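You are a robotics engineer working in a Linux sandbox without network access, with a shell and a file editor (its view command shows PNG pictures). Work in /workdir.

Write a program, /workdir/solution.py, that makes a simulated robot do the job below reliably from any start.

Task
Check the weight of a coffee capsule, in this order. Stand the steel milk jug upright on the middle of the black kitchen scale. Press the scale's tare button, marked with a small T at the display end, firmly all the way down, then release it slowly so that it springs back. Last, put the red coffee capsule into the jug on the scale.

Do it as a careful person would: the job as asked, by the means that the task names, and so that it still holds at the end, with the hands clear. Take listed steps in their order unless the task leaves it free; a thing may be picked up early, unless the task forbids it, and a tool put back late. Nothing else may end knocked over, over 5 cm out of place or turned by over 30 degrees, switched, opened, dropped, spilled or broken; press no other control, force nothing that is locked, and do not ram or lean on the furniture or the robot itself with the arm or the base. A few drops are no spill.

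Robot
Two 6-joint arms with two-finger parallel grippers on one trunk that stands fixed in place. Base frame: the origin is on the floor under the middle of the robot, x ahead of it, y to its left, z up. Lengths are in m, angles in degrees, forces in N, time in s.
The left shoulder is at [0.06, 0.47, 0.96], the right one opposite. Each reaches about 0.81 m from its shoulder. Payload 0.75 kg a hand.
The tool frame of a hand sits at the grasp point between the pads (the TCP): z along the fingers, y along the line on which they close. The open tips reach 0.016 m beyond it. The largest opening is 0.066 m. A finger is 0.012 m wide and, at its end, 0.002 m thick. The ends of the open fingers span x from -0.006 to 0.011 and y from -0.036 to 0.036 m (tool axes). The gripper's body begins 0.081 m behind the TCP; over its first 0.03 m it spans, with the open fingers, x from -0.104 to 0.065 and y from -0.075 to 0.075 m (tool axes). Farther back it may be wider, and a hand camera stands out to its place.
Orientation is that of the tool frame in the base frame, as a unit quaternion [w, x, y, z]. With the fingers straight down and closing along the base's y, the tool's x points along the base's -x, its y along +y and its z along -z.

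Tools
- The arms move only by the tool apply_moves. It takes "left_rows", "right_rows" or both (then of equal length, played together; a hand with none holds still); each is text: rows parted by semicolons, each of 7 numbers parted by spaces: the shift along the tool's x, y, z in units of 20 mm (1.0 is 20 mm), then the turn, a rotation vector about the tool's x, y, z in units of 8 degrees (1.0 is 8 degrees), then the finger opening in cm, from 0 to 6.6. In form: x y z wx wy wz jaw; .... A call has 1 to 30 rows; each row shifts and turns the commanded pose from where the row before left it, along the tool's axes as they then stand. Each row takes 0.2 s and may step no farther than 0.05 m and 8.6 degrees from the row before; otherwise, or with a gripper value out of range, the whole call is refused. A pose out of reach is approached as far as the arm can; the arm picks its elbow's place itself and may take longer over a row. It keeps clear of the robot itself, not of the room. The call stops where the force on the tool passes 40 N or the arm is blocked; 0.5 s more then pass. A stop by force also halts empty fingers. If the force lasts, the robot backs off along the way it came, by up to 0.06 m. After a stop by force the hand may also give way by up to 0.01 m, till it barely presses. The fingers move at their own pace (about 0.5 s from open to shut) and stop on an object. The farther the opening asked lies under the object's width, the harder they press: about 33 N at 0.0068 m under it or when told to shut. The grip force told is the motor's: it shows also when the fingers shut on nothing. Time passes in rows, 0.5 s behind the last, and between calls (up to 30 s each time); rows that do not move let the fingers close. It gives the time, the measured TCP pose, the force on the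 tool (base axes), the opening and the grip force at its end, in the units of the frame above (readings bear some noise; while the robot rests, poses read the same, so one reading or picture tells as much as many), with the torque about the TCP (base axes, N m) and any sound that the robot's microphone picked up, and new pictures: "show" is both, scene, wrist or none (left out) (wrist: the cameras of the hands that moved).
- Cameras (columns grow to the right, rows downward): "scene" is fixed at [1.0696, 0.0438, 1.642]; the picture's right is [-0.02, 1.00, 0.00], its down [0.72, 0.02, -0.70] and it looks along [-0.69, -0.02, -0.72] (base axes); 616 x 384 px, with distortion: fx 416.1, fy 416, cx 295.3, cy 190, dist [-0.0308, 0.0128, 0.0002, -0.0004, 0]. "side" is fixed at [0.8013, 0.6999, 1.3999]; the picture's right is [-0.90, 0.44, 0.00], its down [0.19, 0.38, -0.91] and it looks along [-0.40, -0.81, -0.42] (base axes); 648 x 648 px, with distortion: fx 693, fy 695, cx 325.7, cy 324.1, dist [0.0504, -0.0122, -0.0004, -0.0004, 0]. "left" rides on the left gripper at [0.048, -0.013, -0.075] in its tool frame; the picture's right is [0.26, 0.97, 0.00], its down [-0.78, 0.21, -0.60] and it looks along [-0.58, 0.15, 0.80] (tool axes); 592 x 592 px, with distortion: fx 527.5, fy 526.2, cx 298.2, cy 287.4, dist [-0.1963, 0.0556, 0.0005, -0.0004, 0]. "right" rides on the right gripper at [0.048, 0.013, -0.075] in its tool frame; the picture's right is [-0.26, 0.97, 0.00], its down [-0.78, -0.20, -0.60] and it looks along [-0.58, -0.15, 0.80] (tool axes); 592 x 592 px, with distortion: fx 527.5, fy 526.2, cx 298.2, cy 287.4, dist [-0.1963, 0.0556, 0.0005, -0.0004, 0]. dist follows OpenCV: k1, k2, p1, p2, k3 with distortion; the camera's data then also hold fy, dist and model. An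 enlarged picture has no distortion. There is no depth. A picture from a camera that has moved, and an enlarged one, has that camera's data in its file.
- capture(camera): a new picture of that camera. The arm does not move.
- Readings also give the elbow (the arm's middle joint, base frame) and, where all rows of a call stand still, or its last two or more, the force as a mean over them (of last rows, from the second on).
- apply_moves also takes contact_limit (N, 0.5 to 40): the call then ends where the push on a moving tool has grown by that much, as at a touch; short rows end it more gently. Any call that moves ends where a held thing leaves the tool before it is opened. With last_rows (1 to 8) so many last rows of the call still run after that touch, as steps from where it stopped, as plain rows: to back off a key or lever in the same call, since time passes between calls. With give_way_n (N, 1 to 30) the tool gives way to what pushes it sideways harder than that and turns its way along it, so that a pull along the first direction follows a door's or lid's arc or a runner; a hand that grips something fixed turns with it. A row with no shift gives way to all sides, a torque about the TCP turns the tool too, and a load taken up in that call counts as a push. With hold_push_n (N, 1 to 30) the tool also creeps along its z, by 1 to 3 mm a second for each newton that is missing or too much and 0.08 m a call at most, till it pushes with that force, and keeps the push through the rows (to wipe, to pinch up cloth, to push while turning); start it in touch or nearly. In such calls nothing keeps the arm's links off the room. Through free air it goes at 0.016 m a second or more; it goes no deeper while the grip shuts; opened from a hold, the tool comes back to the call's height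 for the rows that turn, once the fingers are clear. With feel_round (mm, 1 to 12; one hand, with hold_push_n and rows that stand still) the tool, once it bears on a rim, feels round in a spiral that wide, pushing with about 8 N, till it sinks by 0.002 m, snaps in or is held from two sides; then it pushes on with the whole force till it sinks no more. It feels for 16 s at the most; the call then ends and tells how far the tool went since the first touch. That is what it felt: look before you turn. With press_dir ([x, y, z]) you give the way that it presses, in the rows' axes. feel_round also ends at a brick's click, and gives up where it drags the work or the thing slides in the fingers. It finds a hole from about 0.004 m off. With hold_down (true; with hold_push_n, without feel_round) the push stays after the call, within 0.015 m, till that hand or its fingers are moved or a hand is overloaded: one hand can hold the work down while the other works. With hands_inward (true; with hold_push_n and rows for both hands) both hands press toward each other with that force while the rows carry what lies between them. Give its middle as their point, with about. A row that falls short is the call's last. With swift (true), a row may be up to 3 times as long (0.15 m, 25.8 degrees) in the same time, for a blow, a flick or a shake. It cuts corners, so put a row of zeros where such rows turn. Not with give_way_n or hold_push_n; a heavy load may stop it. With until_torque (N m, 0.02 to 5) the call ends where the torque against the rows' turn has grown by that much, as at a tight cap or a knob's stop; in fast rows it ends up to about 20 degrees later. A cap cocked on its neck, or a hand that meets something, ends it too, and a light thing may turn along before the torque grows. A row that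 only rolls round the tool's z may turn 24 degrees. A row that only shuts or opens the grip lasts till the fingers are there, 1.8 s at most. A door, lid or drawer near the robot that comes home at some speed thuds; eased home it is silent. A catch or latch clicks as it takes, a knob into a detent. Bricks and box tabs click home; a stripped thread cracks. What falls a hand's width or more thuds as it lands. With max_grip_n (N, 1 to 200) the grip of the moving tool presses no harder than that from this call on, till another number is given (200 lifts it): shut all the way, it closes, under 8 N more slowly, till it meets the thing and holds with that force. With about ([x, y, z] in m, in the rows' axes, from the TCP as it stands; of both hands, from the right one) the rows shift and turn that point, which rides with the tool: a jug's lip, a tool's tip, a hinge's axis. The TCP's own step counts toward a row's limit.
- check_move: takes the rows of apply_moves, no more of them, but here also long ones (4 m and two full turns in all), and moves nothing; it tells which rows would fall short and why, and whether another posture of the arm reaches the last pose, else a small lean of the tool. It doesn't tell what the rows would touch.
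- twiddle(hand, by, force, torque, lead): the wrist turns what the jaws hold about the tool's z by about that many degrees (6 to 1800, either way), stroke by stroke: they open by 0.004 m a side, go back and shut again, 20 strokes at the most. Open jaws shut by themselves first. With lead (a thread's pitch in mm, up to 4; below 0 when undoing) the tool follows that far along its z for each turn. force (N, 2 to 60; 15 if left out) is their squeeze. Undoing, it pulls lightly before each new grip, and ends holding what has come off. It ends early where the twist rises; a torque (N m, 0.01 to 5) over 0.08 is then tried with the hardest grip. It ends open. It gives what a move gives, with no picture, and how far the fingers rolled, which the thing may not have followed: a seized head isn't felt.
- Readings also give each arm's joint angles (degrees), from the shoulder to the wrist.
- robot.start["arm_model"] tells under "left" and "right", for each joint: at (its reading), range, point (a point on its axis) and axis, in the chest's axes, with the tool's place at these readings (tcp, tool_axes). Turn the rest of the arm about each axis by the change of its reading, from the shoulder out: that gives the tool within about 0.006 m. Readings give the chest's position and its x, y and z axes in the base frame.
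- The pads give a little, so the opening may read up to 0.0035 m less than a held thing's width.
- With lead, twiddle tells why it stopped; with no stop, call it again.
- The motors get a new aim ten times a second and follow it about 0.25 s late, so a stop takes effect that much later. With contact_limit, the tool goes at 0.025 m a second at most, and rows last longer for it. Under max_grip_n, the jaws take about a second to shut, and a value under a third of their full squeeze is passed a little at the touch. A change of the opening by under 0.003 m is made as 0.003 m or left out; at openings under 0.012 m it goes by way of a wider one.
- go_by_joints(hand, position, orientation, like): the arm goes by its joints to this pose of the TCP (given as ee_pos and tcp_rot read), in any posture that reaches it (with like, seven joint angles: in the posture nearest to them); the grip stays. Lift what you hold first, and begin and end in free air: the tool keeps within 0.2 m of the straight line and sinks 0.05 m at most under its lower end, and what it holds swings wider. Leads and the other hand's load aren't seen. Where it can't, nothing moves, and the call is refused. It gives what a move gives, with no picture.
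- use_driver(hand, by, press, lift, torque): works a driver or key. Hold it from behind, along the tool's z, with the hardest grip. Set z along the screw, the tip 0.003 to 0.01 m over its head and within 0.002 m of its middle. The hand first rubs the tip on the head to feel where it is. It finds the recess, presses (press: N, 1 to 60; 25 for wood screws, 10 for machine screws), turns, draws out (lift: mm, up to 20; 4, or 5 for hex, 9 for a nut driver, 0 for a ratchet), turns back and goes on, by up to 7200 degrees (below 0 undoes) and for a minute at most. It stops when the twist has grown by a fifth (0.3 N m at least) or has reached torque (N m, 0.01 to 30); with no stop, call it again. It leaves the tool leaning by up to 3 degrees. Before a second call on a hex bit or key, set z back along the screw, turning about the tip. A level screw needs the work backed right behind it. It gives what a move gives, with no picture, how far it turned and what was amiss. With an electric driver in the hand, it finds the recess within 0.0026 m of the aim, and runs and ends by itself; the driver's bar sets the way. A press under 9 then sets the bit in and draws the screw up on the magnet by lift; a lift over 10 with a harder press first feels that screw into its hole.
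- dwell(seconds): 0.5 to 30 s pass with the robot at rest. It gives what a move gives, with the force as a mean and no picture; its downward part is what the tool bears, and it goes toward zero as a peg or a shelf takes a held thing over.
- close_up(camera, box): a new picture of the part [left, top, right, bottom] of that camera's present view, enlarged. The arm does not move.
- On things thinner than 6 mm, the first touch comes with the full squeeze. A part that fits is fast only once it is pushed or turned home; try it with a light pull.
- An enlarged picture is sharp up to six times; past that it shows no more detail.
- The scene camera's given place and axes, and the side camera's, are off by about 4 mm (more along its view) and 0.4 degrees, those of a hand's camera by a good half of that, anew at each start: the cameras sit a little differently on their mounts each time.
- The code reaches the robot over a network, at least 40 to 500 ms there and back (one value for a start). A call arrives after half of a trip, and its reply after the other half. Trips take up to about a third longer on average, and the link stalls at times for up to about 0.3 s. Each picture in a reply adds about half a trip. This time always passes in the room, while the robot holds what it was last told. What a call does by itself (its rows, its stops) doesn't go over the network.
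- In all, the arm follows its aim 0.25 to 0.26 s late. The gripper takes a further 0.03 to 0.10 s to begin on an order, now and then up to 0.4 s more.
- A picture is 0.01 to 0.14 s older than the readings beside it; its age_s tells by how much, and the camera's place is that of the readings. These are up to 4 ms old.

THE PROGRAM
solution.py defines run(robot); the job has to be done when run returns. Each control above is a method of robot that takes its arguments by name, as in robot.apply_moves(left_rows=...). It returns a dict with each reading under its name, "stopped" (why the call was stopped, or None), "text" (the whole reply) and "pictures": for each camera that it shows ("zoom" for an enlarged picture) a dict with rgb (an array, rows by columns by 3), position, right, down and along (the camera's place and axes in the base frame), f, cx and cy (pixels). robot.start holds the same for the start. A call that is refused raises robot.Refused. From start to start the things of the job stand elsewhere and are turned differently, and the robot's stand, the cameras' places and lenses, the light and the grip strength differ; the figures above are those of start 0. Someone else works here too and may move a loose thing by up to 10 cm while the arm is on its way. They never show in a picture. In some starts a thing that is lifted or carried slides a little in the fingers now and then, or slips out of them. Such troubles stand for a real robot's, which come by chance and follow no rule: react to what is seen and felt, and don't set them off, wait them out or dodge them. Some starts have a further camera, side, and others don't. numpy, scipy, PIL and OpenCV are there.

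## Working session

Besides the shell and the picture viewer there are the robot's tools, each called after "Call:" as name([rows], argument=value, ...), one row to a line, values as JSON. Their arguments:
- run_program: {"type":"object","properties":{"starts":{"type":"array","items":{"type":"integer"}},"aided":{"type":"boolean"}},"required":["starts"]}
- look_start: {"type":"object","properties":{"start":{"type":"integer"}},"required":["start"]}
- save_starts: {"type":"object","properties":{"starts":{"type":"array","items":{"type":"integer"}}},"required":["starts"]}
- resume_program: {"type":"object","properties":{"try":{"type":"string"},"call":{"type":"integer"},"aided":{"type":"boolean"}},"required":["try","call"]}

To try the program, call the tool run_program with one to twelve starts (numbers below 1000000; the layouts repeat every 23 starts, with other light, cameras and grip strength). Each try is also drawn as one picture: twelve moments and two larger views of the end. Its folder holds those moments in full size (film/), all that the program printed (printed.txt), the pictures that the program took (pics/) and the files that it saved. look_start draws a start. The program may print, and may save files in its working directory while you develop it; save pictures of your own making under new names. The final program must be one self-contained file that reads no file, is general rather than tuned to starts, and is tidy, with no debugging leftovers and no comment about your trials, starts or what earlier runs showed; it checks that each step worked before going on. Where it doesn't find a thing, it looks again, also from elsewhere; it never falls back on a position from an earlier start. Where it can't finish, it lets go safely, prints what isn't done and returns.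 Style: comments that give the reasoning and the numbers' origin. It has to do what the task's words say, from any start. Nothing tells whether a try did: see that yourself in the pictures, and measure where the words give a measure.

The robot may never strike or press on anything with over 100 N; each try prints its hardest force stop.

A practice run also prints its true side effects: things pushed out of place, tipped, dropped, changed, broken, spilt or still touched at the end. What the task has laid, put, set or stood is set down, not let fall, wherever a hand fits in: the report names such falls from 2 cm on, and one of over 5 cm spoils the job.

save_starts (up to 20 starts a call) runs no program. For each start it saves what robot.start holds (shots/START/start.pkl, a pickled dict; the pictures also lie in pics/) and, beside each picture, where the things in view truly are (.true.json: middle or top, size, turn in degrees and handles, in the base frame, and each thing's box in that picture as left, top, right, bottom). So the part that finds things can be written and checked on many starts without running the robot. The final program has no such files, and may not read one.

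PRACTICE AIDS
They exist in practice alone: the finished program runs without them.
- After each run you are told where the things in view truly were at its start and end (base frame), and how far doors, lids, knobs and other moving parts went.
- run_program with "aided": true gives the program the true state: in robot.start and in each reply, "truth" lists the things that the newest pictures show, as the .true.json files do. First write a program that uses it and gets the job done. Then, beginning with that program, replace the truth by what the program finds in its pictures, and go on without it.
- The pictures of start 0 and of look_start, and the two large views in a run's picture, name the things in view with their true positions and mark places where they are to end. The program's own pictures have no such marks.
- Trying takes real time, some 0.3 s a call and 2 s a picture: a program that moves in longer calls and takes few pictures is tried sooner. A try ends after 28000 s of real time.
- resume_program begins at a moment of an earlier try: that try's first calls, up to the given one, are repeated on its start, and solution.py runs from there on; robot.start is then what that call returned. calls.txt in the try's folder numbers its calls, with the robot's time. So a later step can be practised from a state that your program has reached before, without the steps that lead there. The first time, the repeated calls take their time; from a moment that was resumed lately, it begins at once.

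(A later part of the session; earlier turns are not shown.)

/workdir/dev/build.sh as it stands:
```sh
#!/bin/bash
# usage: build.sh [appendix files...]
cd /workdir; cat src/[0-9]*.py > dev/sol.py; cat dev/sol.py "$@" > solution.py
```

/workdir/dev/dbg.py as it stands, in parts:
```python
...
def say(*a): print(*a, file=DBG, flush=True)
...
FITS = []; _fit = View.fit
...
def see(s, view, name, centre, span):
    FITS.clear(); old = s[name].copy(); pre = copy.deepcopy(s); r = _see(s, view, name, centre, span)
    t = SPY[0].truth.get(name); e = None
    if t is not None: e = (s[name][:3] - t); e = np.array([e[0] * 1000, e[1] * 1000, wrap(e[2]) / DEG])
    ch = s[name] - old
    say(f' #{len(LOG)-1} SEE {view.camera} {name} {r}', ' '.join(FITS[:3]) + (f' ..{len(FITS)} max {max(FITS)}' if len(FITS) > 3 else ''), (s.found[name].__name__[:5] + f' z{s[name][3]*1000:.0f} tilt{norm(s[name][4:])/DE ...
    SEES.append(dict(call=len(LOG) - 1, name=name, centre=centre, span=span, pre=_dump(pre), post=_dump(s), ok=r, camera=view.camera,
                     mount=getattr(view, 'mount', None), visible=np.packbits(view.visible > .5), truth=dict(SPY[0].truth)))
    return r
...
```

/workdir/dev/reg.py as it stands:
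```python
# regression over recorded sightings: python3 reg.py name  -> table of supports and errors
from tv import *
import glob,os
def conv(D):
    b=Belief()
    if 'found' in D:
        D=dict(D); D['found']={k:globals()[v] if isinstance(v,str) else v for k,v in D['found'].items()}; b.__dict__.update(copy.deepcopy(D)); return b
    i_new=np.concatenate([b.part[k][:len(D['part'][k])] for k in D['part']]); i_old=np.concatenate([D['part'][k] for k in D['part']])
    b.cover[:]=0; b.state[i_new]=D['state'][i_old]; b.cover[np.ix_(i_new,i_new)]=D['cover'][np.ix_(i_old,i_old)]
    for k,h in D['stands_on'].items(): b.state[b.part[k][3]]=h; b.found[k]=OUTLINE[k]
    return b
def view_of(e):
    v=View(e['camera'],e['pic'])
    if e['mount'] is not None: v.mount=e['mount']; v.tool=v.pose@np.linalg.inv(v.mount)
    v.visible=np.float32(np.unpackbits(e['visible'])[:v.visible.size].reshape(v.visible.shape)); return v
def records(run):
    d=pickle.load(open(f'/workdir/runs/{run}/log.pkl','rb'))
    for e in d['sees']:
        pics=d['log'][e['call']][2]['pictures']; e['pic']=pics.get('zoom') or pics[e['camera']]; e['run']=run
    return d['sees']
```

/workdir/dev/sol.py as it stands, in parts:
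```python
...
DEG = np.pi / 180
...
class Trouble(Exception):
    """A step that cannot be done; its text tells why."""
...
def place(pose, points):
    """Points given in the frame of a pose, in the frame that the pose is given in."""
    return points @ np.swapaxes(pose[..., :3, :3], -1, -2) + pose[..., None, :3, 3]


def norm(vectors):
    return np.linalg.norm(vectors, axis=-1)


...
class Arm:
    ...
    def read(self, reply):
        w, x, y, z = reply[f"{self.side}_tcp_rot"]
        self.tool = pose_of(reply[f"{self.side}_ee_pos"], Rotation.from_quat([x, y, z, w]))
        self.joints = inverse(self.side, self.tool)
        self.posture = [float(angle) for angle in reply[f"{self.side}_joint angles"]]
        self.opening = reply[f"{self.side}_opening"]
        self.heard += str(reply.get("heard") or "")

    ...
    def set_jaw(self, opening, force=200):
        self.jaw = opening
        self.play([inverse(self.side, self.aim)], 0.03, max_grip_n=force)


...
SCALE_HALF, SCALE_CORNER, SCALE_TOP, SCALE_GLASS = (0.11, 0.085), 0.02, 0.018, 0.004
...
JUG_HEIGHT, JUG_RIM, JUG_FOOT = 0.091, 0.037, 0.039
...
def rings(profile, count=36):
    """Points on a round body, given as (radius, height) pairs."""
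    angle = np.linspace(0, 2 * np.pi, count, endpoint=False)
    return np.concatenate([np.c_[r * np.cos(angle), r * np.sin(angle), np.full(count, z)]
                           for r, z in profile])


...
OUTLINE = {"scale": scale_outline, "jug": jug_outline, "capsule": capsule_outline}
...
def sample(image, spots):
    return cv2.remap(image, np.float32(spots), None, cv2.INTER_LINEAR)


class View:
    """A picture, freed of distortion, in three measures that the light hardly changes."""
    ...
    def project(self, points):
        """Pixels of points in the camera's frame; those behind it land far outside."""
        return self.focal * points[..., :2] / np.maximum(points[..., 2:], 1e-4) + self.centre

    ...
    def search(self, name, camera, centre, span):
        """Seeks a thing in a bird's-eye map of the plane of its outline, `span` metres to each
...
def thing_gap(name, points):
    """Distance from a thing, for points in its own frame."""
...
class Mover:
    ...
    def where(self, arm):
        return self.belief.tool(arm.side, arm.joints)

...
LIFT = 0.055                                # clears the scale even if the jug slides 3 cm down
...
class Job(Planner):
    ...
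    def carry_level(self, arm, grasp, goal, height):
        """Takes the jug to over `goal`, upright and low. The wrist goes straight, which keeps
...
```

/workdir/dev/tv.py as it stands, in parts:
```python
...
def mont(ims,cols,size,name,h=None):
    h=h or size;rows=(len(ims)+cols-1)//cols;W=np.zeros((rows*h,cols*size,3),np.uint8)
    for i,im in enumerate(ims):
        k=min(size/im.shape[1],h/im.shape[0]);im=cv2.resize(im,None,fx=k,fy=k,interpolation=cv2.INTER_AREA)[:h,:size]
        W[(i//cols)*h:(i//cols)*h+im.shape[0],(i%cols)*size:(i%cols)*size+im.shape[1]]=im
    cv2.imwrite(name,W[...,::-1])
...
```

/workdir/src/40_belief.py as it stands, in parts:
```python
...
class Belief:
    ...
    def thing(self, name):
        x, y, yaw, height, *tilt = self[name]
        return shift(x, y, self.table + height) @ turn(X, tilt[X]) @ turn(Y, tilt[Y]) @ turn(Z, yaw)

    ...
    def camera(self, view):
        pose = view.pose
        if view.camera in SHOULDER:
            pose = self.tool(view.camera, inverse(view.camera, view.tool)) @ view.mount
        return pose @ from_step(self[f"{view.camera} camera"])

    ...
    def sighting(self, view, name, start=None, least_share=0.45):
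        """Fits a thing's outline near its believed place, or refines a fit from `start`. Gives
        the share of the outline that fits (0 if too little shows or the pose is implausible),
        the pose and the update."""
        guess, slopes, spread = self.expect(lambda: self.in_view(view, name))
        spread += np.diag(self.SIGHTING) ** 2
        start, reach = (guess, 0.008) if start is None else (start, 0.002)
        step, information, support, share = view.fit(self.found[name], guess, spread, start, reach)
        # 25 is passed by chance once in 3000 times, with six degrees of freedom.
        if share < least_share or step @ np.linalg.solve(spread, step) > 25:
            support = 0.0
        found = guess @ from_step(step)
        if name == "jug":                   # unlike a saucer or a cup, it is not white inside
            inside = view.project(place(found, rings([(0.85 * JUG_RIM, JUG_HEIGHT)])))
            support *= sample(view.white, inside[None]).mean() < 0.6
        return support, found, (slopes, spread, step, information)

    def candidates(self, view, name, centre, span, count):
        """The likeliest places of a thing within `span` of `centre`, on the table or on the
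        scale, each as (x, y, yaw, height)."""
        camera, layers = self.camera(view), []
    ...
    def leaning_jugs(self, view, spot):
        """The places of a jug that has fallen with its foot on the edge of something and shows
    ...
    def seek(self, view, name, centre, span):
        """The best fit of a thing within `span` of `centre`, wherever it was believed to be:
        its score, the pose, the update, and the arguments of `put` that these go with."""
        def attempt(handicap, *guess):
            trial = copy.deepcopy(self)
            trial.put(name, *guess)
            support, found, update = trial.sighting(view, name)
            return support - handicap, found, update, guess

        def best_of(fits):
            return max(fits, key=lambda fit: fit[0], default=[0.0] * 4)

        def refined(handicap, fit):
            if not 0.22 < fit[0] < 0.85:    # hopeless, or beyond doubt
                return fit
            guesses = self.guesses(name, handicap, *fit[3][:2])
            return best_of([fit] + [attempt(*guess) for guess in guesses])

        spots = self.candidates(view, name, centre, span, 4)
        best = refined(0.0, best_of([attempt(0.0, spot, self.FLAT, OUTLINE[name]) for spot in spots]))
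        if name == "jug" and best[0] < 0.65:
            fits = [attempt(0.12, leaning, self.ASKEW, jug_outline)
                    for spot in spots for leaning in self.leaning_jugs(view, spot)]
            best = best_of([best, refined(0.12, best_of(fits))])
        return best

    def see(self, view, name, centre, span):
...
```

View /workdir/dev/m0.png

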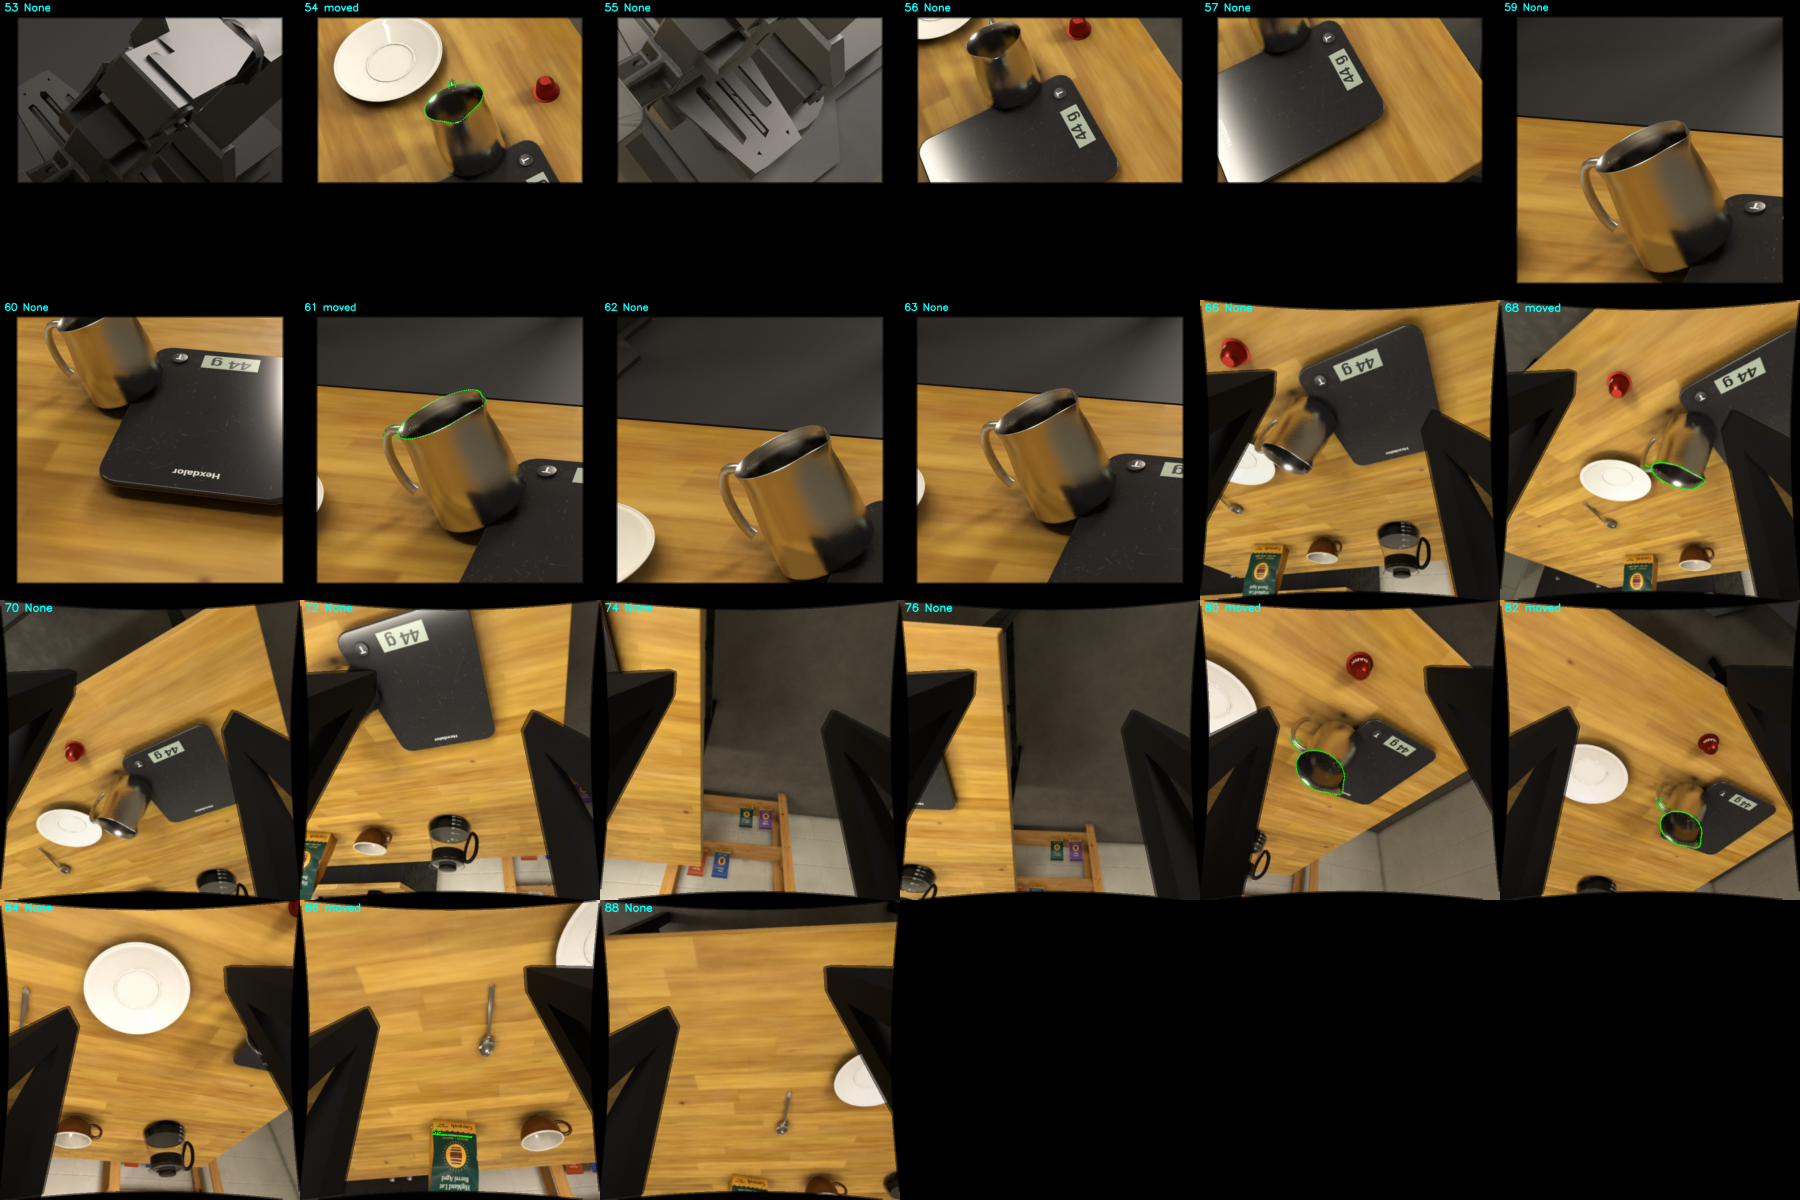

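```bash
cd /workdir && python3 - <<'E'
def sub(path, old, new):
    s = open(path).read()
    assert s.count(old) == 1, (path, old, s.count(old))
    open(path, 'w').write(s.replace(old, new))
b='src/40_belief.py'
sub(b, '''        if name == "jug":                   # unlike a saucer or a cup, it is not white inside
            inside = view.project(place(found, rings([(0.85 * JUG_RIM, JUG_HEIGHT)])))
            support *= sample(view.white, inside[None]).mean() < 0.6
''', '''        if name == "jug":
            # Unlike a saucer or a cup, it is not white inside. Seen flatter than 15 degrees,
            # its rim would match any straight edge.
            inside = view.project(place(found, rings([(0.85 * JUG_RIM, JUG_HEIGHT)])))
            eye = np.linalg.inv(found)[:3, 3] - (0, 0, JUG_HEIGHT)
            support *= sample(view.white, inside[None]).mean() < 0.6
            support *= eye[Z] > np.sin(15 * DEG) * norm(eye)
''')
E
cat > dev/drop.py <<'E'


# ================= development only: let the jug go over an edge once
_set_down = Job.set_down; DROPPED = []
def set_down(s, arm, name, grasp, goal):
    if name == 'jug' and not DROPPED and goal[2, 3] > s.belief.table + .01:
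        DROPPED.append(1)
        rng = np.random.default_rng(int(s.robot.start['pictures']['scene']['rgb'].sum()))
        here = (s.where(arm) @ np.linalg.inv(grasp))[:3, 3]
        line = np.linspace(here, goal[:3, 3], 200); line[:, 2] = s.belief.table + .01
        gaps = thing_gap('scale', place(np.linalg.inv(s.belief.thing('scale')), line))
        near = norm(line[:, :2] - s.belief['capsule'][:2])
        out = rng.uniform(0.0, 0.03)
        if near.min() < .035: spot = line[near.argmin()]; what = f'capsule {near.min()*1000:.0f}'
        else: spot = line[np.argmax(gaps < out)]; what = f'edge {out*1000:.0f}'
        g = goal.copy(); g[:2, 3] = spot[:2]
        s.carry_level(arm, grasp, g, LIFT - SCALE_TOP)
        arm.set_jaw(0.02); say('DROP over', what); print('DROP over', what)
        raise Trouble('dropped on purpose')
    return _set_down(s, arm, name, grasp, goal)
Job.set_down = set_down
E
sed -i "s|'err', e, 'table'|'err', e, SPY[0].truth.get(name[:3] + 'zt', ''), 'table'|" dev/dbg.py
dev/build.sh dev/dbg.py dev/drop.py
```

```text
(no output)
```

Call:
run_program(starts=[132,135,136,137,138,139,141,143], aided=true)

```text
start 132: the program ran to its end; ended at 1000 s after 257 calls; force stops 0; side effects: milk pitcher tipped; milk pitcher was dropped, not set down; picture: runs/027_start132/film.png
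truly, at the start (base frame, m): milk pitcher middle [0.363, -0.203, 0.945], turned -118.0 degrees; kitchen scale pan top [0.564, 0.13, 0.918], turned -90.0 degrees; kitchen scale tare button middle [0.46, 0.075, 0.919], slid to -0.0 (shut 0.0, open 0.002); coffee capsule middle [0.387, -0.017, 0.913], turned -46.0 degrees; saucer middle [0.556, -0.17, 0.91], turned -90.0 degrees
truly, at the end (base frame, m): milk pitcher middle [0.497, -0.045, 0.93], turned -41.0 degrees; kitchen scale pan top [0.564, 0.13, 0.918], turned -90.0 degrees; kitchen scale tare button middle [0.46, 0.075, 0.919], slid to -0.0 (shut 0.0, open 0.002); coffee capsule middle [0.387, -0.017, 0.913], turned -46.0 degrees
truly, parts that move: kitchen scale tare button slides from 0 (shut) to 2 (open) mm: -0 at the start, -0 to -0 on the way, -0 at the end
DROP over edge 7
Trouble: dropped on purpose.
Trouble: the jug is nowhere to be seen.
Trouble: the jug is nowhere to be seen.
Trouble: the jug is nowhere to be seen.
Trouble: the jug is nowhere to be seen.
Trouble: the jug is nowhere to be seen.
Trouble: the jug is nowhere to be seen.
Not done: the jug is not on the middle of the scale; the scale is not tared; the capsule is not in the jug.

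start 135: the program ran to its end; ended at 1296 s after 296 calls; force stops 0; side effects: milk pitcher tipped; milk pitcher was dropped, not set down; picture: runs/027_start135/film.png
truly, at the start (base frame, m): milk pitcher middle [0.348, 0.144, 0.945], turned 79.0 degrees; kitchen scale pan top [0.572, 0.23, 0.918], turned -90.0 degrees; kitchen scale tare button middle [0.468, 0.175, 0.919], slid to -0.0 (shut 0.0, open 0.002); coffee capsule middle [0.469, 0.058, 0.913], turned -158.0 degrees; kitchen scale middle [0.554, 0.23, 0.909], turned -90.0 degrees
truly, at the end (base frame, m): milk pitcher middle [0.319, 0.159, 0.93], turned 127.0 degrees; kitchen scale pan top [0.572, 0.23, 0.918], turned -90.0 degrees; kitchen scale tare button middle [0.468, 0.175, 0.919], slid to -0.0 (shut 0.0, open 0.002); coffee capsule middle [0.469, 0.058, 0.913], turned -158.0 degrees; kitchen scale middle [0.554, 0.23, 0.909], turned -90.0 degrees
truly, parts that move: kitchen scale tare button slides from 0 (shut) to 2 (open) mm: -0 at the start, -0 to -0 on the way, -0 at the end
DROP over edge 4
Trouble: dropped on purpose.
Trouble: the jug is nowhere to be seen.
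Trouble: the jug is not where it was thought to be.
Trouble: the jug is nowhere to be seen.
Trouble: the jug is nowhere to be seen.
Trouble: the jug is not where it was thought to be.
Trouble: the jug is nowhere to be seen.
Trouble: the jug is nowhere to be seen.
Trouble: the jug is nowhere to be seen.
Not done: the jug is not on the middle of the scale; the scale is not tared; the capsule is not in the jug.

start 136: the program ran to its end; ended at 1049 s after 244 calls; force stops 0; side effects: milk pitcher tipped; milk pitcher was dropped, not set down; picture: runs/027_start136/film.png
truly, at the start (base frame, m): milk pitcher middle [0.432, -0.093, 0.945], turned -68.0 degrees; kitchen scale pan top [0.628, 0.093, 0.918], turned -90.0 degrees; kitchen scale tare button middle [0.524, 0.038, 0.919], slid to -0.0 (shut 0.0, open 0.002); coffee capsule middle [0.626, -0.074, 0.913], turned -148.0 degrees; kitchen scale middle [0.61, 0.093, 0.909], turned -90.0 degrees
truly, at the end (base frame, m): milk pitcher middle [0.496, -0.091, 0.93], turned -7.0 degrees; kitchen scale pan top [0.628, 0.093, 0.918], turned -90.0 degrees; kitchen scale tare button middle [0.524, 0.038, 0.919], slid to -0.0 (shut 0.0, open 0.002); coffee capsule middle [0.626, -0.074, 0.913], turned -148.0 degrees; teaspoon middle [0.62, -0.48, 0.907], turned -6.0 degrees
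truly, parts that move: kitchen scale tare button slides from 0 (shut) to 2 (open) mm: -0 at the start, -0 to -0 on the way, -0 at the end
DROP over edge 12
Trouble: dropped on purpose.
Trouble: the jug is not where it was thought to be.
Trouble: the jug is not where it was thought to be.
Trouble: the jug is not where it was thought to be.
Trouble: the jug is not where it was thought to be.
Trouble: the jug is not where it was thought to be.
Trouble: the jug is not where it was thought to be.
Not done: the jug is not on the middle of the scale; the scale is not tared; the capsule is not in the jug.

start 137: the program ran to its end; ended at 181 s after 117 calls; force stops 0; side effects: none; picture: runs/027_start137/film.png
truly, at the start (base frame, m): milk pitcher middle [0.35, -0.113, 0.945], turned 97.0 degrees; kitchen scale pan top [0.506, 0.08, 0.918], turned -90.0 degrees; kitchen scale tare button middle [0.402, 0.025, 0.919], slid to -0.0 (shut 0.0, open 0.002); coffee capsule middle [0.507, -0.102, 0.913], turned -67.0 degrees; saucer middle [0.498, -0.22, 0.91], turned -90.0 degrees; kitchen scale middle [0.488, 0.08, 0.909], turned -90.0 degrees
truly, at the end (base frame, m): milk pitcher middle [0.509, 0.096, 0.963], turned 85.0 degrees; kitchen scale pan top [0.506, 0.08, 0.918], turned -90.0 degrees; kitchen scale tare button middle [0.402, 0.025, 0.919], slid to -0.0 (shut 0.0, open 0.002); coffee capsule middle [0.504, 0.067, 0.935], turned -102.0 degrees; saucer middle [0.498, -0.22, 0.91], turned -90.0 degrees; teaspoon middle [0.62, -0.38, 0.907], turned -6.0 degrees
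truly, parts that move: kitchen scale tare button slides from 0 (shut) to 2 (open) mm: -0 at the start, -0 to 2 on the way, -0 at the end
DROP over edge 13
Trouble: dropped on purpose.
Done.

start 138: the program ran to its end; ended at 178 s after 100 calls; force stops 0; side effects: none; picture: runs/027_start138/film.png
truly, at the start (base frame, m): milk pitcher middle [0.426, -0.132, 0.945], turned -67.0 degrees; kitchen scale pan top [0.673, 0.18, 0.918], turned -90.0 degrees; kitchen scale tare button middle [0.569, 0.125, 0.919], slid to -0.0 (shut 0.0, open 0.002); coffee capsule middle [0.556, -0.076, 0.913], turned 91.0 degrees
truly, at the end (base frame, m): milk pitcher middle [0.683, 0.16, 0.963], turned -61.0 degrees; kitchen scale pan top [0.673, 0.18, 0.918], turned -90.0 degrees; kitchen scale tare button middle [0.569, 0.125, 0.919], slid to -0.0 (shut 0.0, open 0.002); coffee capsule middle [0.677, 0.175, 0.935], turned 111.0 degrees
truly, parts that move: kitchen scale tare button slides from 0 (shut) to 2 (open) mm: -0 at the start, -0 to 2 on the way, -0 at the end
DROP over edge 30
Trouble: dropped on purpose.
Done.

start 139: the program ran to its end; ended at 971 s after 238 calls; force stops 0; side effects: milk pitcher tipped; picture: runs/027_start139/film.png
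truly, at the start (base frame, m): milk pitcher middle [0.313, -0.128, 0.945], turned -135.0 degrees; kitchen scale pan top [0.628, 0.078, 0.918], turned -90.0 degrees; kitchen scale tare button middle [0.524, 0.023, 0.919], slid to -0.0 (shut 0.0, open 0.002); coffee capsule middle [0.541, -0.082, 0.913], turned -24.0 degrees; saucer middle [0.62, -0.222, 0.91], turned -90.0 degrees
truly, at the end (base frame, m): milk pitcher middle [0.447, -0.123, 0.93], turned -25.0 degrees; kitchen scale pan top [0.628, 0.078, 0.918], turned -90.0 degrees; kitchen scale tare button middle [0.524, 0.023, 0.919], slid to -0.0 (shut 0.0, open 0.002); coffee capsule middle [0.541, -0.082, 0.913], turned -24.0 degrees; teaspoon middle [0.62, -0.48, 0.907], turned -6.0 degrees
truly, parts that move: kitchen scale tare button slides from 0 (shut) to 2 (open) mm: -0 at the start, -0 to -0 on the way, -0 at the end
DROP over edge 20
Trouble: dropped on purpose.
Trouble: the jug is nowhere to be seen.
Trouble: the jug is nowhere to be seen.
Trouble: the jug is nowhere to be seen.
Trouble: the jug is nowhere to be seen.
Trouble: the jug is nowhere to be seen.
Trouble: the jug is nowhere to be seen.
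Not done: the jug is not on the middle of the scale; the scale is not tared; the capsule is not in the jug.

start 141: the program ran to its end; ended at 1063 s after 248 calls; force stops 0; side effects: milk pitcher tipped; picture: runs/027_start141/film.png
truly, at the start (base frame, m): milk pitcher middle [0.365, -0.148, 0.945], turned -30.0 degrees; kitchen scale pan top [0.551, 0.08, 0.918], turned -90.0 degrees; kitchen scale tare button middle [0.447, 0.025, 0.919], slid to -0.0 (shut 0.0, open 0.002); coffee capsule middle [0.541, -0.098, 0.913], turned -130.0 degrees; saucer middle [0.543, -0.22, 0.91], turned -90.0 degrees
truly, at the end (base frame, m): milk pitcher middle [0.506, -0.098, 0.93], turned 14.0 degrees; kitchen scale pan top [0.551, 0.08, 0.918], turned -90.0 degrees; kitchen scale tare button middle [0.447, 0.025, 0.919], slid to -0.0 (shut 0.0, open 0.002); coffee capsule middle [0.536, -0.101, 0.913], turned -125.0 degrees; saucer middle [0.543, -0.22, 0.91], turned -90.0 degrees; teaspoon middle [0.62, -0.38, 0.907], turned -6.0 degrees
truly, parts that move: kitchen scale tare button slides from 0 (shut) to 2 (open) mm: -0 at the start, -0 to -0 on the way, -0 at the end
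Trouble: the jug has been moved.
DROP over edge 0
Trouble: dropped on purpose.
Trouble: the jug is nowhere to be seen.
Trouble: the jug is nowhere to be seen.
Trouble: the jug is nowhere to be seen.
Trouble: the jug is nowhere to be seen.
Trouble: the jug is nowhere to be seen.
Trouble: the jug is nowhere to be seen.
Not done: the jug is not on the middle of the scale; the scale is not tared; the capsule is not in the jug.

start 143: the program ran to its end; ended at 1211 s after 275 calls; force stops 0; side effects: milk pitcher tipped; milk pitcher was dropped, not set down; picture: runs/027_start143/film.png
truly, at the start (base frame, m): milk pitcher middle [0.386, -0.026, 0.945], turned -163.0 degrees; kitchen scale pan top [0.628, 0.197, 0.918], turned -90.0 degrees; kitchen scale tare button middle [0.524, 0.142, 0.919], slid to -0.0 (shut 0.0, open 0.002); coffee capsule middle [0.445, 0.106, 0.913], turned 42.0 degrees
truly, at the end (base frame, m): milk pitcher middle [0.508, 0.015, 0.93], turned -173.0 degrees; kitchen scale pan top [0.628, 0.197, 0.918], turned -90.0 degrees; kitchen scale tare button middle [0.524, 0.142, 0.919], slid to -0.0 (shut 0.0, open 0.002); coffee capsule middle [0.445, 0.106, 0.913], turned 42.0 degrees
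truly, parts that move: kitchen scale tare button slides from 0 (shut) to 2 (open) mm: -0 at the start, -0 to -0 on the way, -0 at the end
DROP over edge 8
Trouble: dropped on purpose.
Trouble: the jug is nowhere to be seen.
Trouble: the jug is nowhere to be seen.
Trouble: the jug is nowhere to be seen.
Trouble: the jug is not where it was thought to be.
Trouble: the jug is nowhere to be seen.
Trouble: the jug is nowhere to be seen.
Trouble: the jug is nowhere to be seen.
Not done: the jug is not on the middle of the scale; the scale is not tared; the capsule is not in the jug.
```

```bash
cd /workdir && cat > dev/lying.py <<'E'
from reg import *
ims=[]
for s in 132,135,136,139,141,143:
    run=f'027_start{s}'; d=pickle.load(open(f'runs/{run}/log.pkl','rb')); L=d['log']
    t=[x for n,k,r in L for x in r.get('truth',[]) if x['name']=='milk pitcher'][-1]; print(s,t)
    c=np.array(t['centre']); got=[]
    first=min(i for i,(n,k,r) in enumerate(L) if any(x['name']=='milk pitcher' and x['tilt']>80 for x in r.get('truth',[])))
    for i,(n,k,r) in list(enumerate(L))[first:first+60]:
        for cam,p in r.get('pictures',{}).items():
            if cam=='zoom' or (cam in got and cam in('scene','side')): continue
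            v=View(cam,p); q=place(np.linalg.inv(v.pose),c[None])[0]; u=v.project(q); rad=int(v.focal*.12/norm(q))
            if q[2]>0 and np.all(u>90) and np.all(u<np.array(v.visible.shape[::-1])-90) and len(got)<6:
                got.append(cam); im=cv2.getRectSubPix(np.uint8(v.rgb),(2*rad,2*rad),tuple(map(float,u))); im=cv2.resize(im,(280,280),interpolation=cv2.INTER_CUBIC)
                cv2.putText(im,f'{s} {cam} {i}',(5,18),0,.55,(0,255,255),1); ims.append(im)
    ims+= [np.zeros((280,280,3),np.uint8)]*(6-len(got))
mont(ims,6,280,'dev/m0.png')
E
PYTHONPATH=$PYTHONPATH:dev OMP_NUM_THREADS=1 timeout 500 python3 -u dev/lying.py; grep -A14 DROP runs/027_start137/debug.txt | cut -c1-200;  grep -A4 DROP runs/027_start138/debug.txt | cut -c1-200
```

```text
132 {'name': 'milk pitcher', 'centre': [0.497, -0.045, 0.93], 'size': [0.113, 0.078, 0.091], 'yaw': -41.0, 'tilt': 91, 'foot_top_z': [0.867, 0.992], 'handles': [[0.522, -0.08, 0.905]]}
135 {'name': 'milk pitcher', 'centre': [0.319, 0.159, 0.93], 'size': [0.113, 0.078, 0.091], 'yaw': 127.0, 'tilt': 91, 'foot_top_z': [0.867, 0.992], 'handles': [[0.286, 0.187, 0.905]]}
136 {'name': 'milk pitcher', 'centre': [0.496, -0.091, 0.93], 'size': [0.113, 0.078, 0.091], 'yaw': -7.0, 'tilt': 91, 'foot_top_z': [0.867, 0.992], 'handles': [[0.536, -0.106, 0.905]]}
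139 {'name': 'milk pitcher', 'centre': [0.447, -0.123, 0.93], 'size': [0.113, 0.078, 0.091], 'yaw': -25.0, 'tilt': 91, 'foot_top_z': [0.867, 0.992], 'handles': [[0.481, -0.149, 0.905]]}
141 {'name': 'milk pitcher', 'centre': [0.506, -0.098, 0.93], 'size': [0.113, 0.078, 0.091], 'yaw': 14.0, 'tilt': 92, 'foot_top_z': [0.869, 0.991], 'handles': [[0.55, -0.097, 0.909]]}
143 {'name': 'milk pitcher', 'centre': [0.508, 0.015, 0.93], 'size': [0.113, 0.078, 0.091], 'yaw': -173.0, 'tilt': 91, 'foot_top_z': [0.867, 0.992], 'handles': [[0.467, 0.0, 0.905]]}
DROP over edge 13
TROUBLE dropped on purpose
  #24 t33 left to [ 392.  -13. 1057.] miss [-1.2  0.6  2.5] bend 53 open 19.8 F [13.6, -16.4, 5.1]
  #25 t37 left to [ 298.  469. 1148.] miss [-2.   0.6 -0.1] bend 79 open 19.8 F [10.9, -1.8, 9.0]
 #27 SEE scene jug moved 0.22/1.0 0.18/1.0 0.14/1.0 ..146 max 0.95/1.0 jug_o z10 tilt18 chg [ 73.3 106.5  -1.4] err [ 0.5 17.2  1.1] (0.96, 19) table 901.8
PLAN #29 jug c3.4 left lean24 bend27 roll3 gap 49 -> [508.1  81.5 919.8] yaw 90
  #30 t52 left to [ 363.  162. 1113.] miss [ 1.3 -0.6 -1.7] bend 46 open 19.8 F [-12.5, 14.3, -11.5]
 #32 SEE left scale moved 0.75/0.8 0.86/0.8 0.38/0.9 ..6 max 0.86/0.8 scale z0 tilt0 chg [ 1.1 -0.4  0.2] err [3.2 1.  0.5]  table 902.3
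  #33 t54 left to [ 364.  161. 1113.] miss [-0.9 -1.5 -1.3] bend 45 open 65.8 F [-15.2, 14.3, -15.3]
 #34 SEE left scale there 0.81/0.8 0.81/0.8 0.36/0.9 ..9 max 0.81/0.8  chg [ 0.3 -0.1 -0. ] err [3.5 0.9 0.5]  table 902.5
  #35 t57 left to [ 370.   34. 1075.] miss [-1.3  1.1  1.2] bend 42 open 65.8 F [-13.3, 19.2, -11.0]
 #36 SEE left jug there 0.77/1.0  chg [2.2 0.7 0.2] err [ 2.8 17.8  1.3] (0.96, 19) table 902.3
PLAN #36 jug c3.1 left lean29 bend37 roll3 gap 49 -> [509.9  81.9 920.3] yaw 91
  #37 t59 left to [ 384.  -46. 1017.] miss [-2.7 -0.9  1.7] bend 40 open 65.8 F [-13.0, 21.3, -8.5]
 #38 SEE left jug there 0.90/0.8  chg [-0.   0.4 -0. ] err [ 2.8 18.2  1.3] (0.96, 19) table 902.5
--
PLAN_DROP #100 lean25 bend43 roll-4
  #101 t162 left to [ 500.  -74. 1055.] miss [-2.  -0.4 -3.5] bend 39 open 26.7 F [14.2, -20.4, 3.6]
  #102 t164 left to [ 504.   84. 1057.] miss [-0.7 -2.4  0.5] bend 43 open 26.7 F [20.4, -19.2, 7.0]
 #103 SEE scene jug there 0.69/0.8  chg [0.3 0.6 0.2] err [ 2.5  0.9 -0.2] (0.963, 0) table 902.7
  #104 t166 left to [ 507.   81. 1032.] miss [-0.2  3.4 -4.5] bend 43 open 26.7 F [-17.1, 14.9, -9.1]
  #105 t167 left to [509.  79. 998.] miss [3.6 0.2 6.6] bend 43 open 26.7 F [-10.1, 9.9, -2.3]
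  #106 t168 left to [509.  79. 998.] miss [1.4 1.5 0.3] bend 44 open 26.7 F [4.8, -1.7, 5.5]
  #108 t170 left to [ 504.   86. 1056.] miss [-0.8 -0.1  2.1] bend 44 open 34.7 F [17.9, -15.9, 7.2]
  #109 t171 left to [ 503.   86. 1058.] miss [-0.   0.1  0.1] bend 44 open 34.7 F [14.3, -12.0, 2.2]
  #110 t174 left to [ 359.  112. 1026.] miss [1.  2.9 1.5] bend 49 open 34.7 F [-3.3, 4.7, 0.1]
 #112 SEE left scale there 0.84/0.7 0.84/0.7 0.53/0.6 ..9 max 0.84/0.7  chg [ 0.  0. -0.] err [3.7 1.1 0.5]  table 902.6
READ_DISPLAY #112 weight
  #113 t177 left to [ 441.  122. 1084.] miss [-1.1  2.8  2. ] bend 46 open 65.8 F [-0.3, 0.2, -6.5]
 #114 SEE left jug there 0.88/1.0  chg [ 0.1 -0.  -0. ] err [ 2.2  0.2 -0.5] (0.963, 0) table 902.7
 #114 SEE left capsule None   chg [0. 0. 0.] err [  -4.  -147.1  -30.7] (0.935, 0) table 902.7
DROP over edge 30
TROUBLE dropped on purpose
  #23 t43 left to [ 553.   42. 1063.] miss [-0.3  0.3  4.2] bend 53 open 19.7 F [19.4, -16.0, 5.8]
  #24 t47 left to [ 299.  466. 1150.] miss [-1.5 -0.5  1.9] bend 78 open 19.7 F [10.8, -1.0, 8.8]
 #26 SEE scene jug moved 0.94/1.0 0.22/1.0 0.20/1.0 ..4 max 0.94/1.0 jug_o z0 tilt0 chg [138.2 158.5   4.5] err [ 3.4  4.1 -1. ] (0.945, 0) table 899.0
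--
PLAN_DROP #83 lean50 bend47 roll-2
  #84 t154 left to [ 554.  -71. 1074.] miss [-1.   1.2  3.1] bend 32 open 26.5 F [22.1, -22.9, 5.2]
  #85 t157 left to [ 673.  179. 1067.] miss [ 0.6 -0.2 -3.8] bend 47 open 25.5 F [25.6, -11.9, 4.5]
 #86 SEE scene jug there 0.83/0.8  chg [ 0.1 -0.2 -0.3] err [2.4 5.1 0.9] (0.963, 0) table 899.6
  #87 t159 left to [ 677.  177. 1042.] miss [ 0.1  0.1 -0.7] bend 47 open 25.5 F [-22.6, 10.5, -7.2]
```

View /workdir/dev/m0.png

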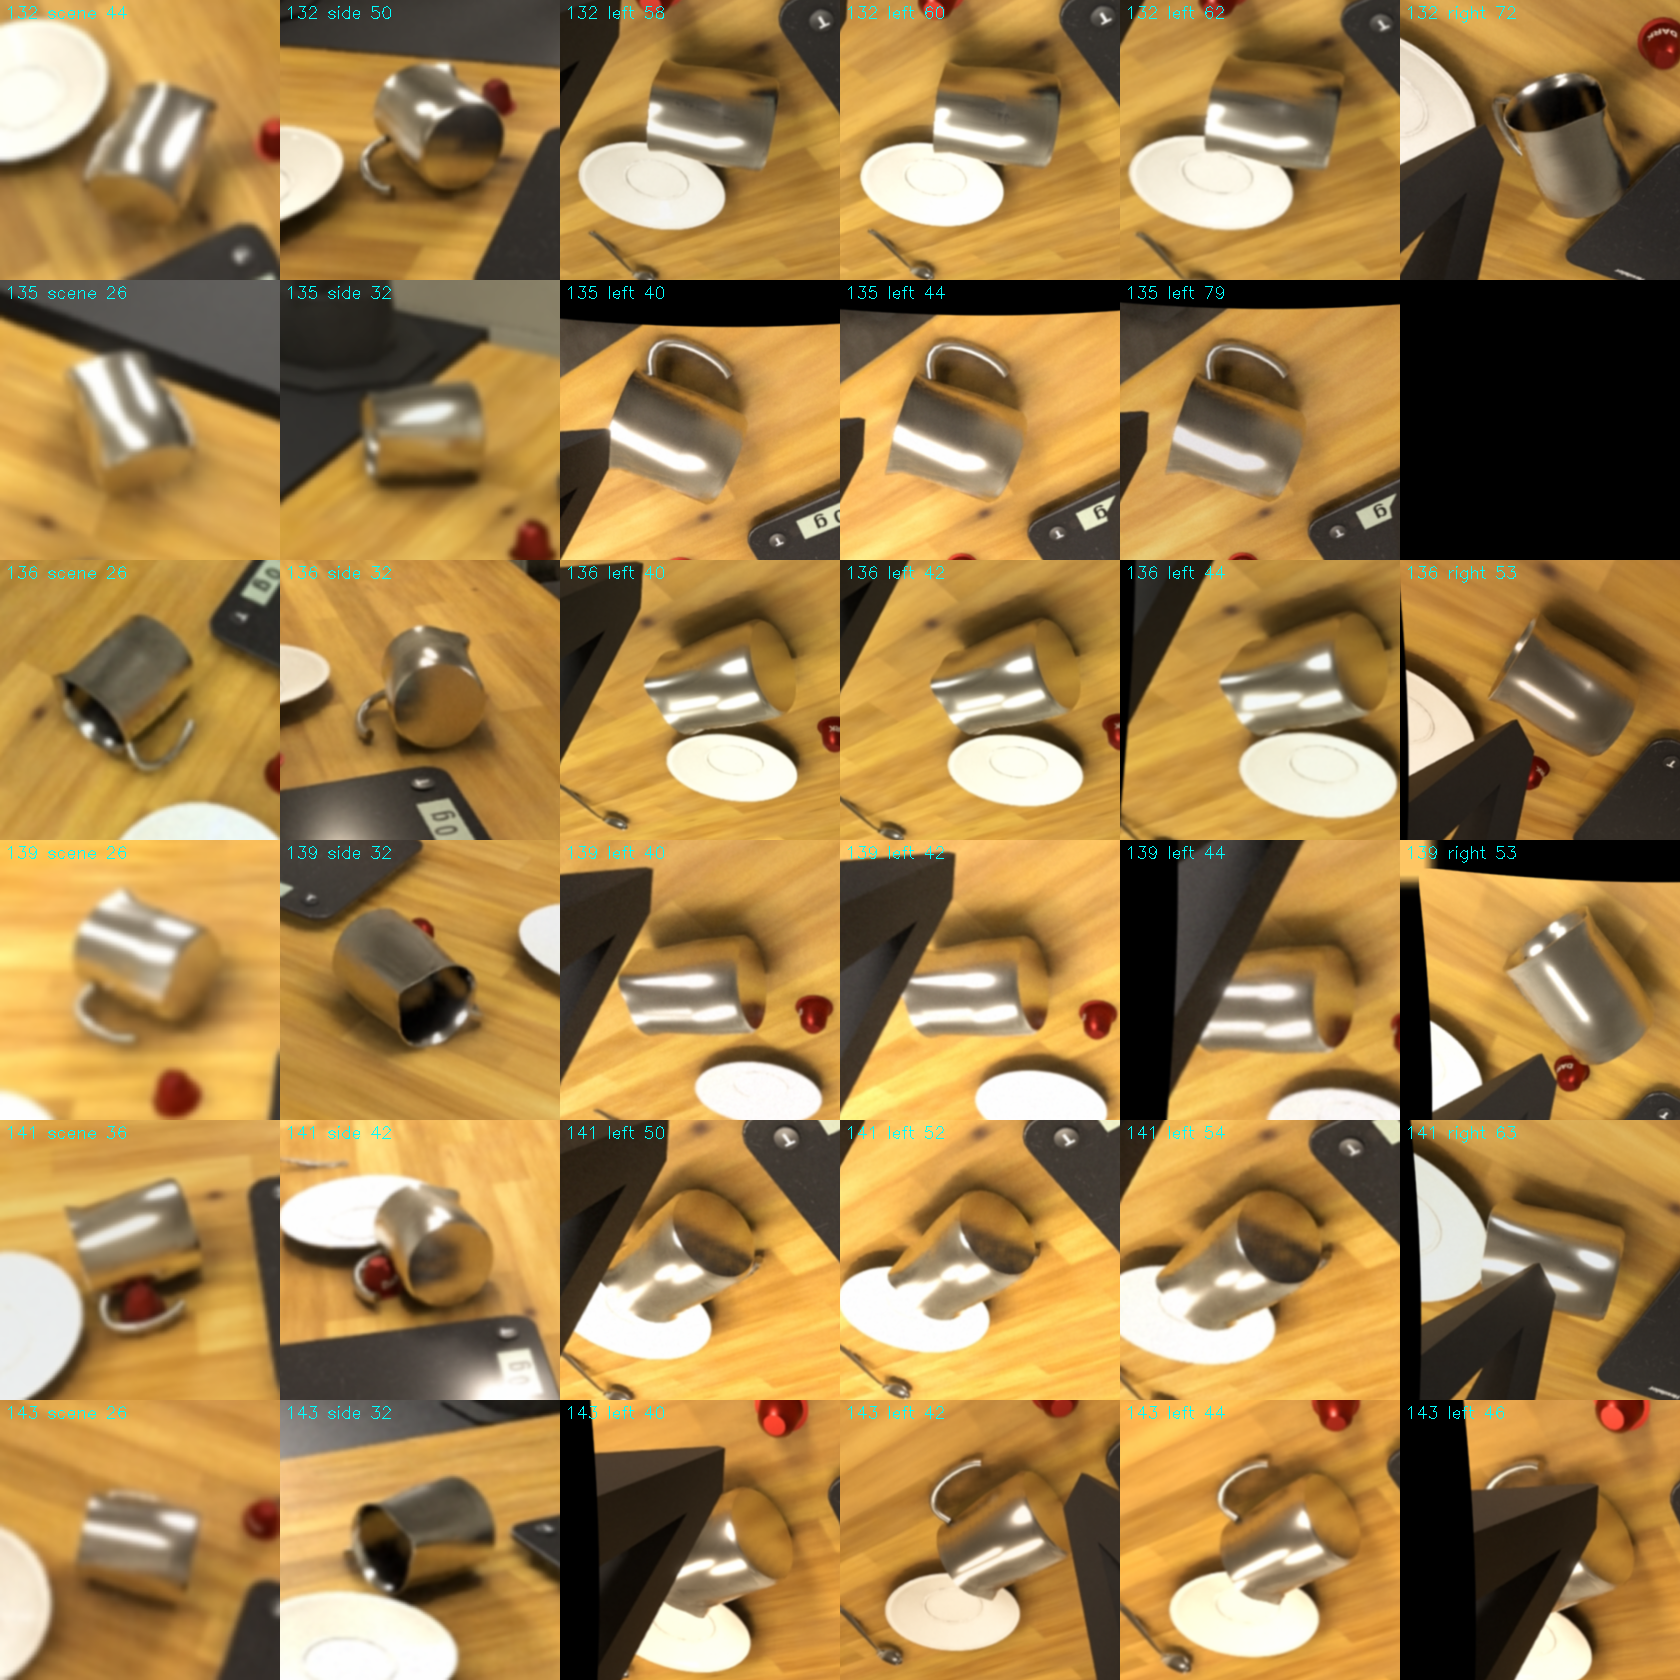

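```bash
cd /workdir && dev/build.sh dev/dbg.py && cat > dev/r_jug.py <<'E'
from reg import *
n=0
for d in sorted(sum([glob.glob(f'/workdir/runs/{p}_*') for p in sys.argv[1:]],[])):
    run=os.path.basename(d)
    if run=='026_start132': continue
    txt=open(d+'/debug.txt').read()
    for e in records(run):
        if e['name']!='jug': continue
        import re
        m=re.search(rf" #{e['call']} SEE \w+ jug (\w+) ([\d.]+)/",txt)
        if m and float(m.group(2))>0.7: continue
        v,b=view_of(e),conv(e['pre']); FITS.clear(); r=b.see(v,'jug',e['centre'],e['span']); n+=1
        post=conv(e['post']); dd=(b['jug']-post['jug'])
        if r!=e['ok'] or norm(dd[:2])>.003 or norm(b['jug'][4:])>1e-3:
            print(run,e['call'],e['camera'],e['ok'],'now',r,len(FITS),max(FITS),'diff',dd[:2]*1000,'tilt %.0f'%(norm(b['jug'][4:])/DEG),'err',(b['jug'][:2]-e['truth']['jug'][:2])*1000,flush=True)
print(n,'replayed')
E
export PYTHONPATH=$PYTHONPATH:dev OMP_NUM_THREADS=1; (timeout 560 python3 -u dev/r_jug.py 021 023 025 > /tmp/a.txt 2>&1 &  timeout 560 python3 -u dev/r_jug.py 022 024 026 > /tmp/b.txt 2>&1; wait); cat /tmp/a.txt /tmp/b.txt
```

```text
021_start46 34 right moved now moved 148 (0.8, 0.39) diff [-12.28  -1.43] tilt 5 err [ 39.71 -10.53]
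021_start46 40 right moved now moved 29 (0.72, 0.69) diff [ 4.67 -2.89] tilt 0 err [1.57 1.74]
59 replayed
022_start67 98 scene moved now there 29 (0.67, 0.93) diff [ -1.99 -10.54] tilt 0 err [ 5.23 -5.35]
022_start67 167 scene moved now there 29 (0.71, 0.93) diff [ -2.29 -11.4 ] tilt 0 err [ 5.16 -5.92]
022_start67 182 left there now there 29 (0.8, 1.0) diff [0. 0.] tilt 1 err [ 6.98 -6.56]
022_start67 184 left there now there 1 (0.7, 0.9) diff [0. 0.] tilt 1 err [ 6.52 -6.28]
024_start108 25 right there now moved 148 (0.87, 0.83) diff [ 2.82 -3.78] tilt 5 err [ 3.57 -7.71]
92 replayed
```

```bash
cd /workdir && python3 - <<'E'
def sub(path, old, new):
    s = open(path).read()
    assert s.count(old) == 1, (path, old, s.count(old))
    open(path, 'w').write(s.replace(old, new))
b='src/40_belief.py'
sub(b, '''        best = refined(0.0, best_of([attempt(0.0, spot, self.FLAT, OUTLINE[name]) for spot in spots]))
        if name == "jug" and best[0] < 0.65:
            fits = [attempt(0.12, leaning, self.ASKEW, jug_outline)
                    for spot in spots for leaning in self.leaning_jugs(view, spot)]
            best = best_of([best, refined(0.12, best_of(fits))])
        return best
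''', '''        best = refined(0.0, best_of(attempt(0.0, spot, self.FLAT, OUTLINE[name]) for spot in spots))
        if name == "jug" and spots and best[0] < 0.65:
            askew = refined(0.12, best_of(attempt(0.12, leaning, self.ASKEW, jug_outline)
                                          for spot in spots
                                          for leaning in self.leaning_jugs(view, spot)))
            # A fit that has come back to within 10 degrees of upright only hides other errors.
            if (self.camera(view) @ askew[1])[Z, Z] < np.cos(10 * DEG):
                return best_of([best, askew])
        return best
''')
E
dev/build.sh dev/dbg.py
```

```text
(no output)
```

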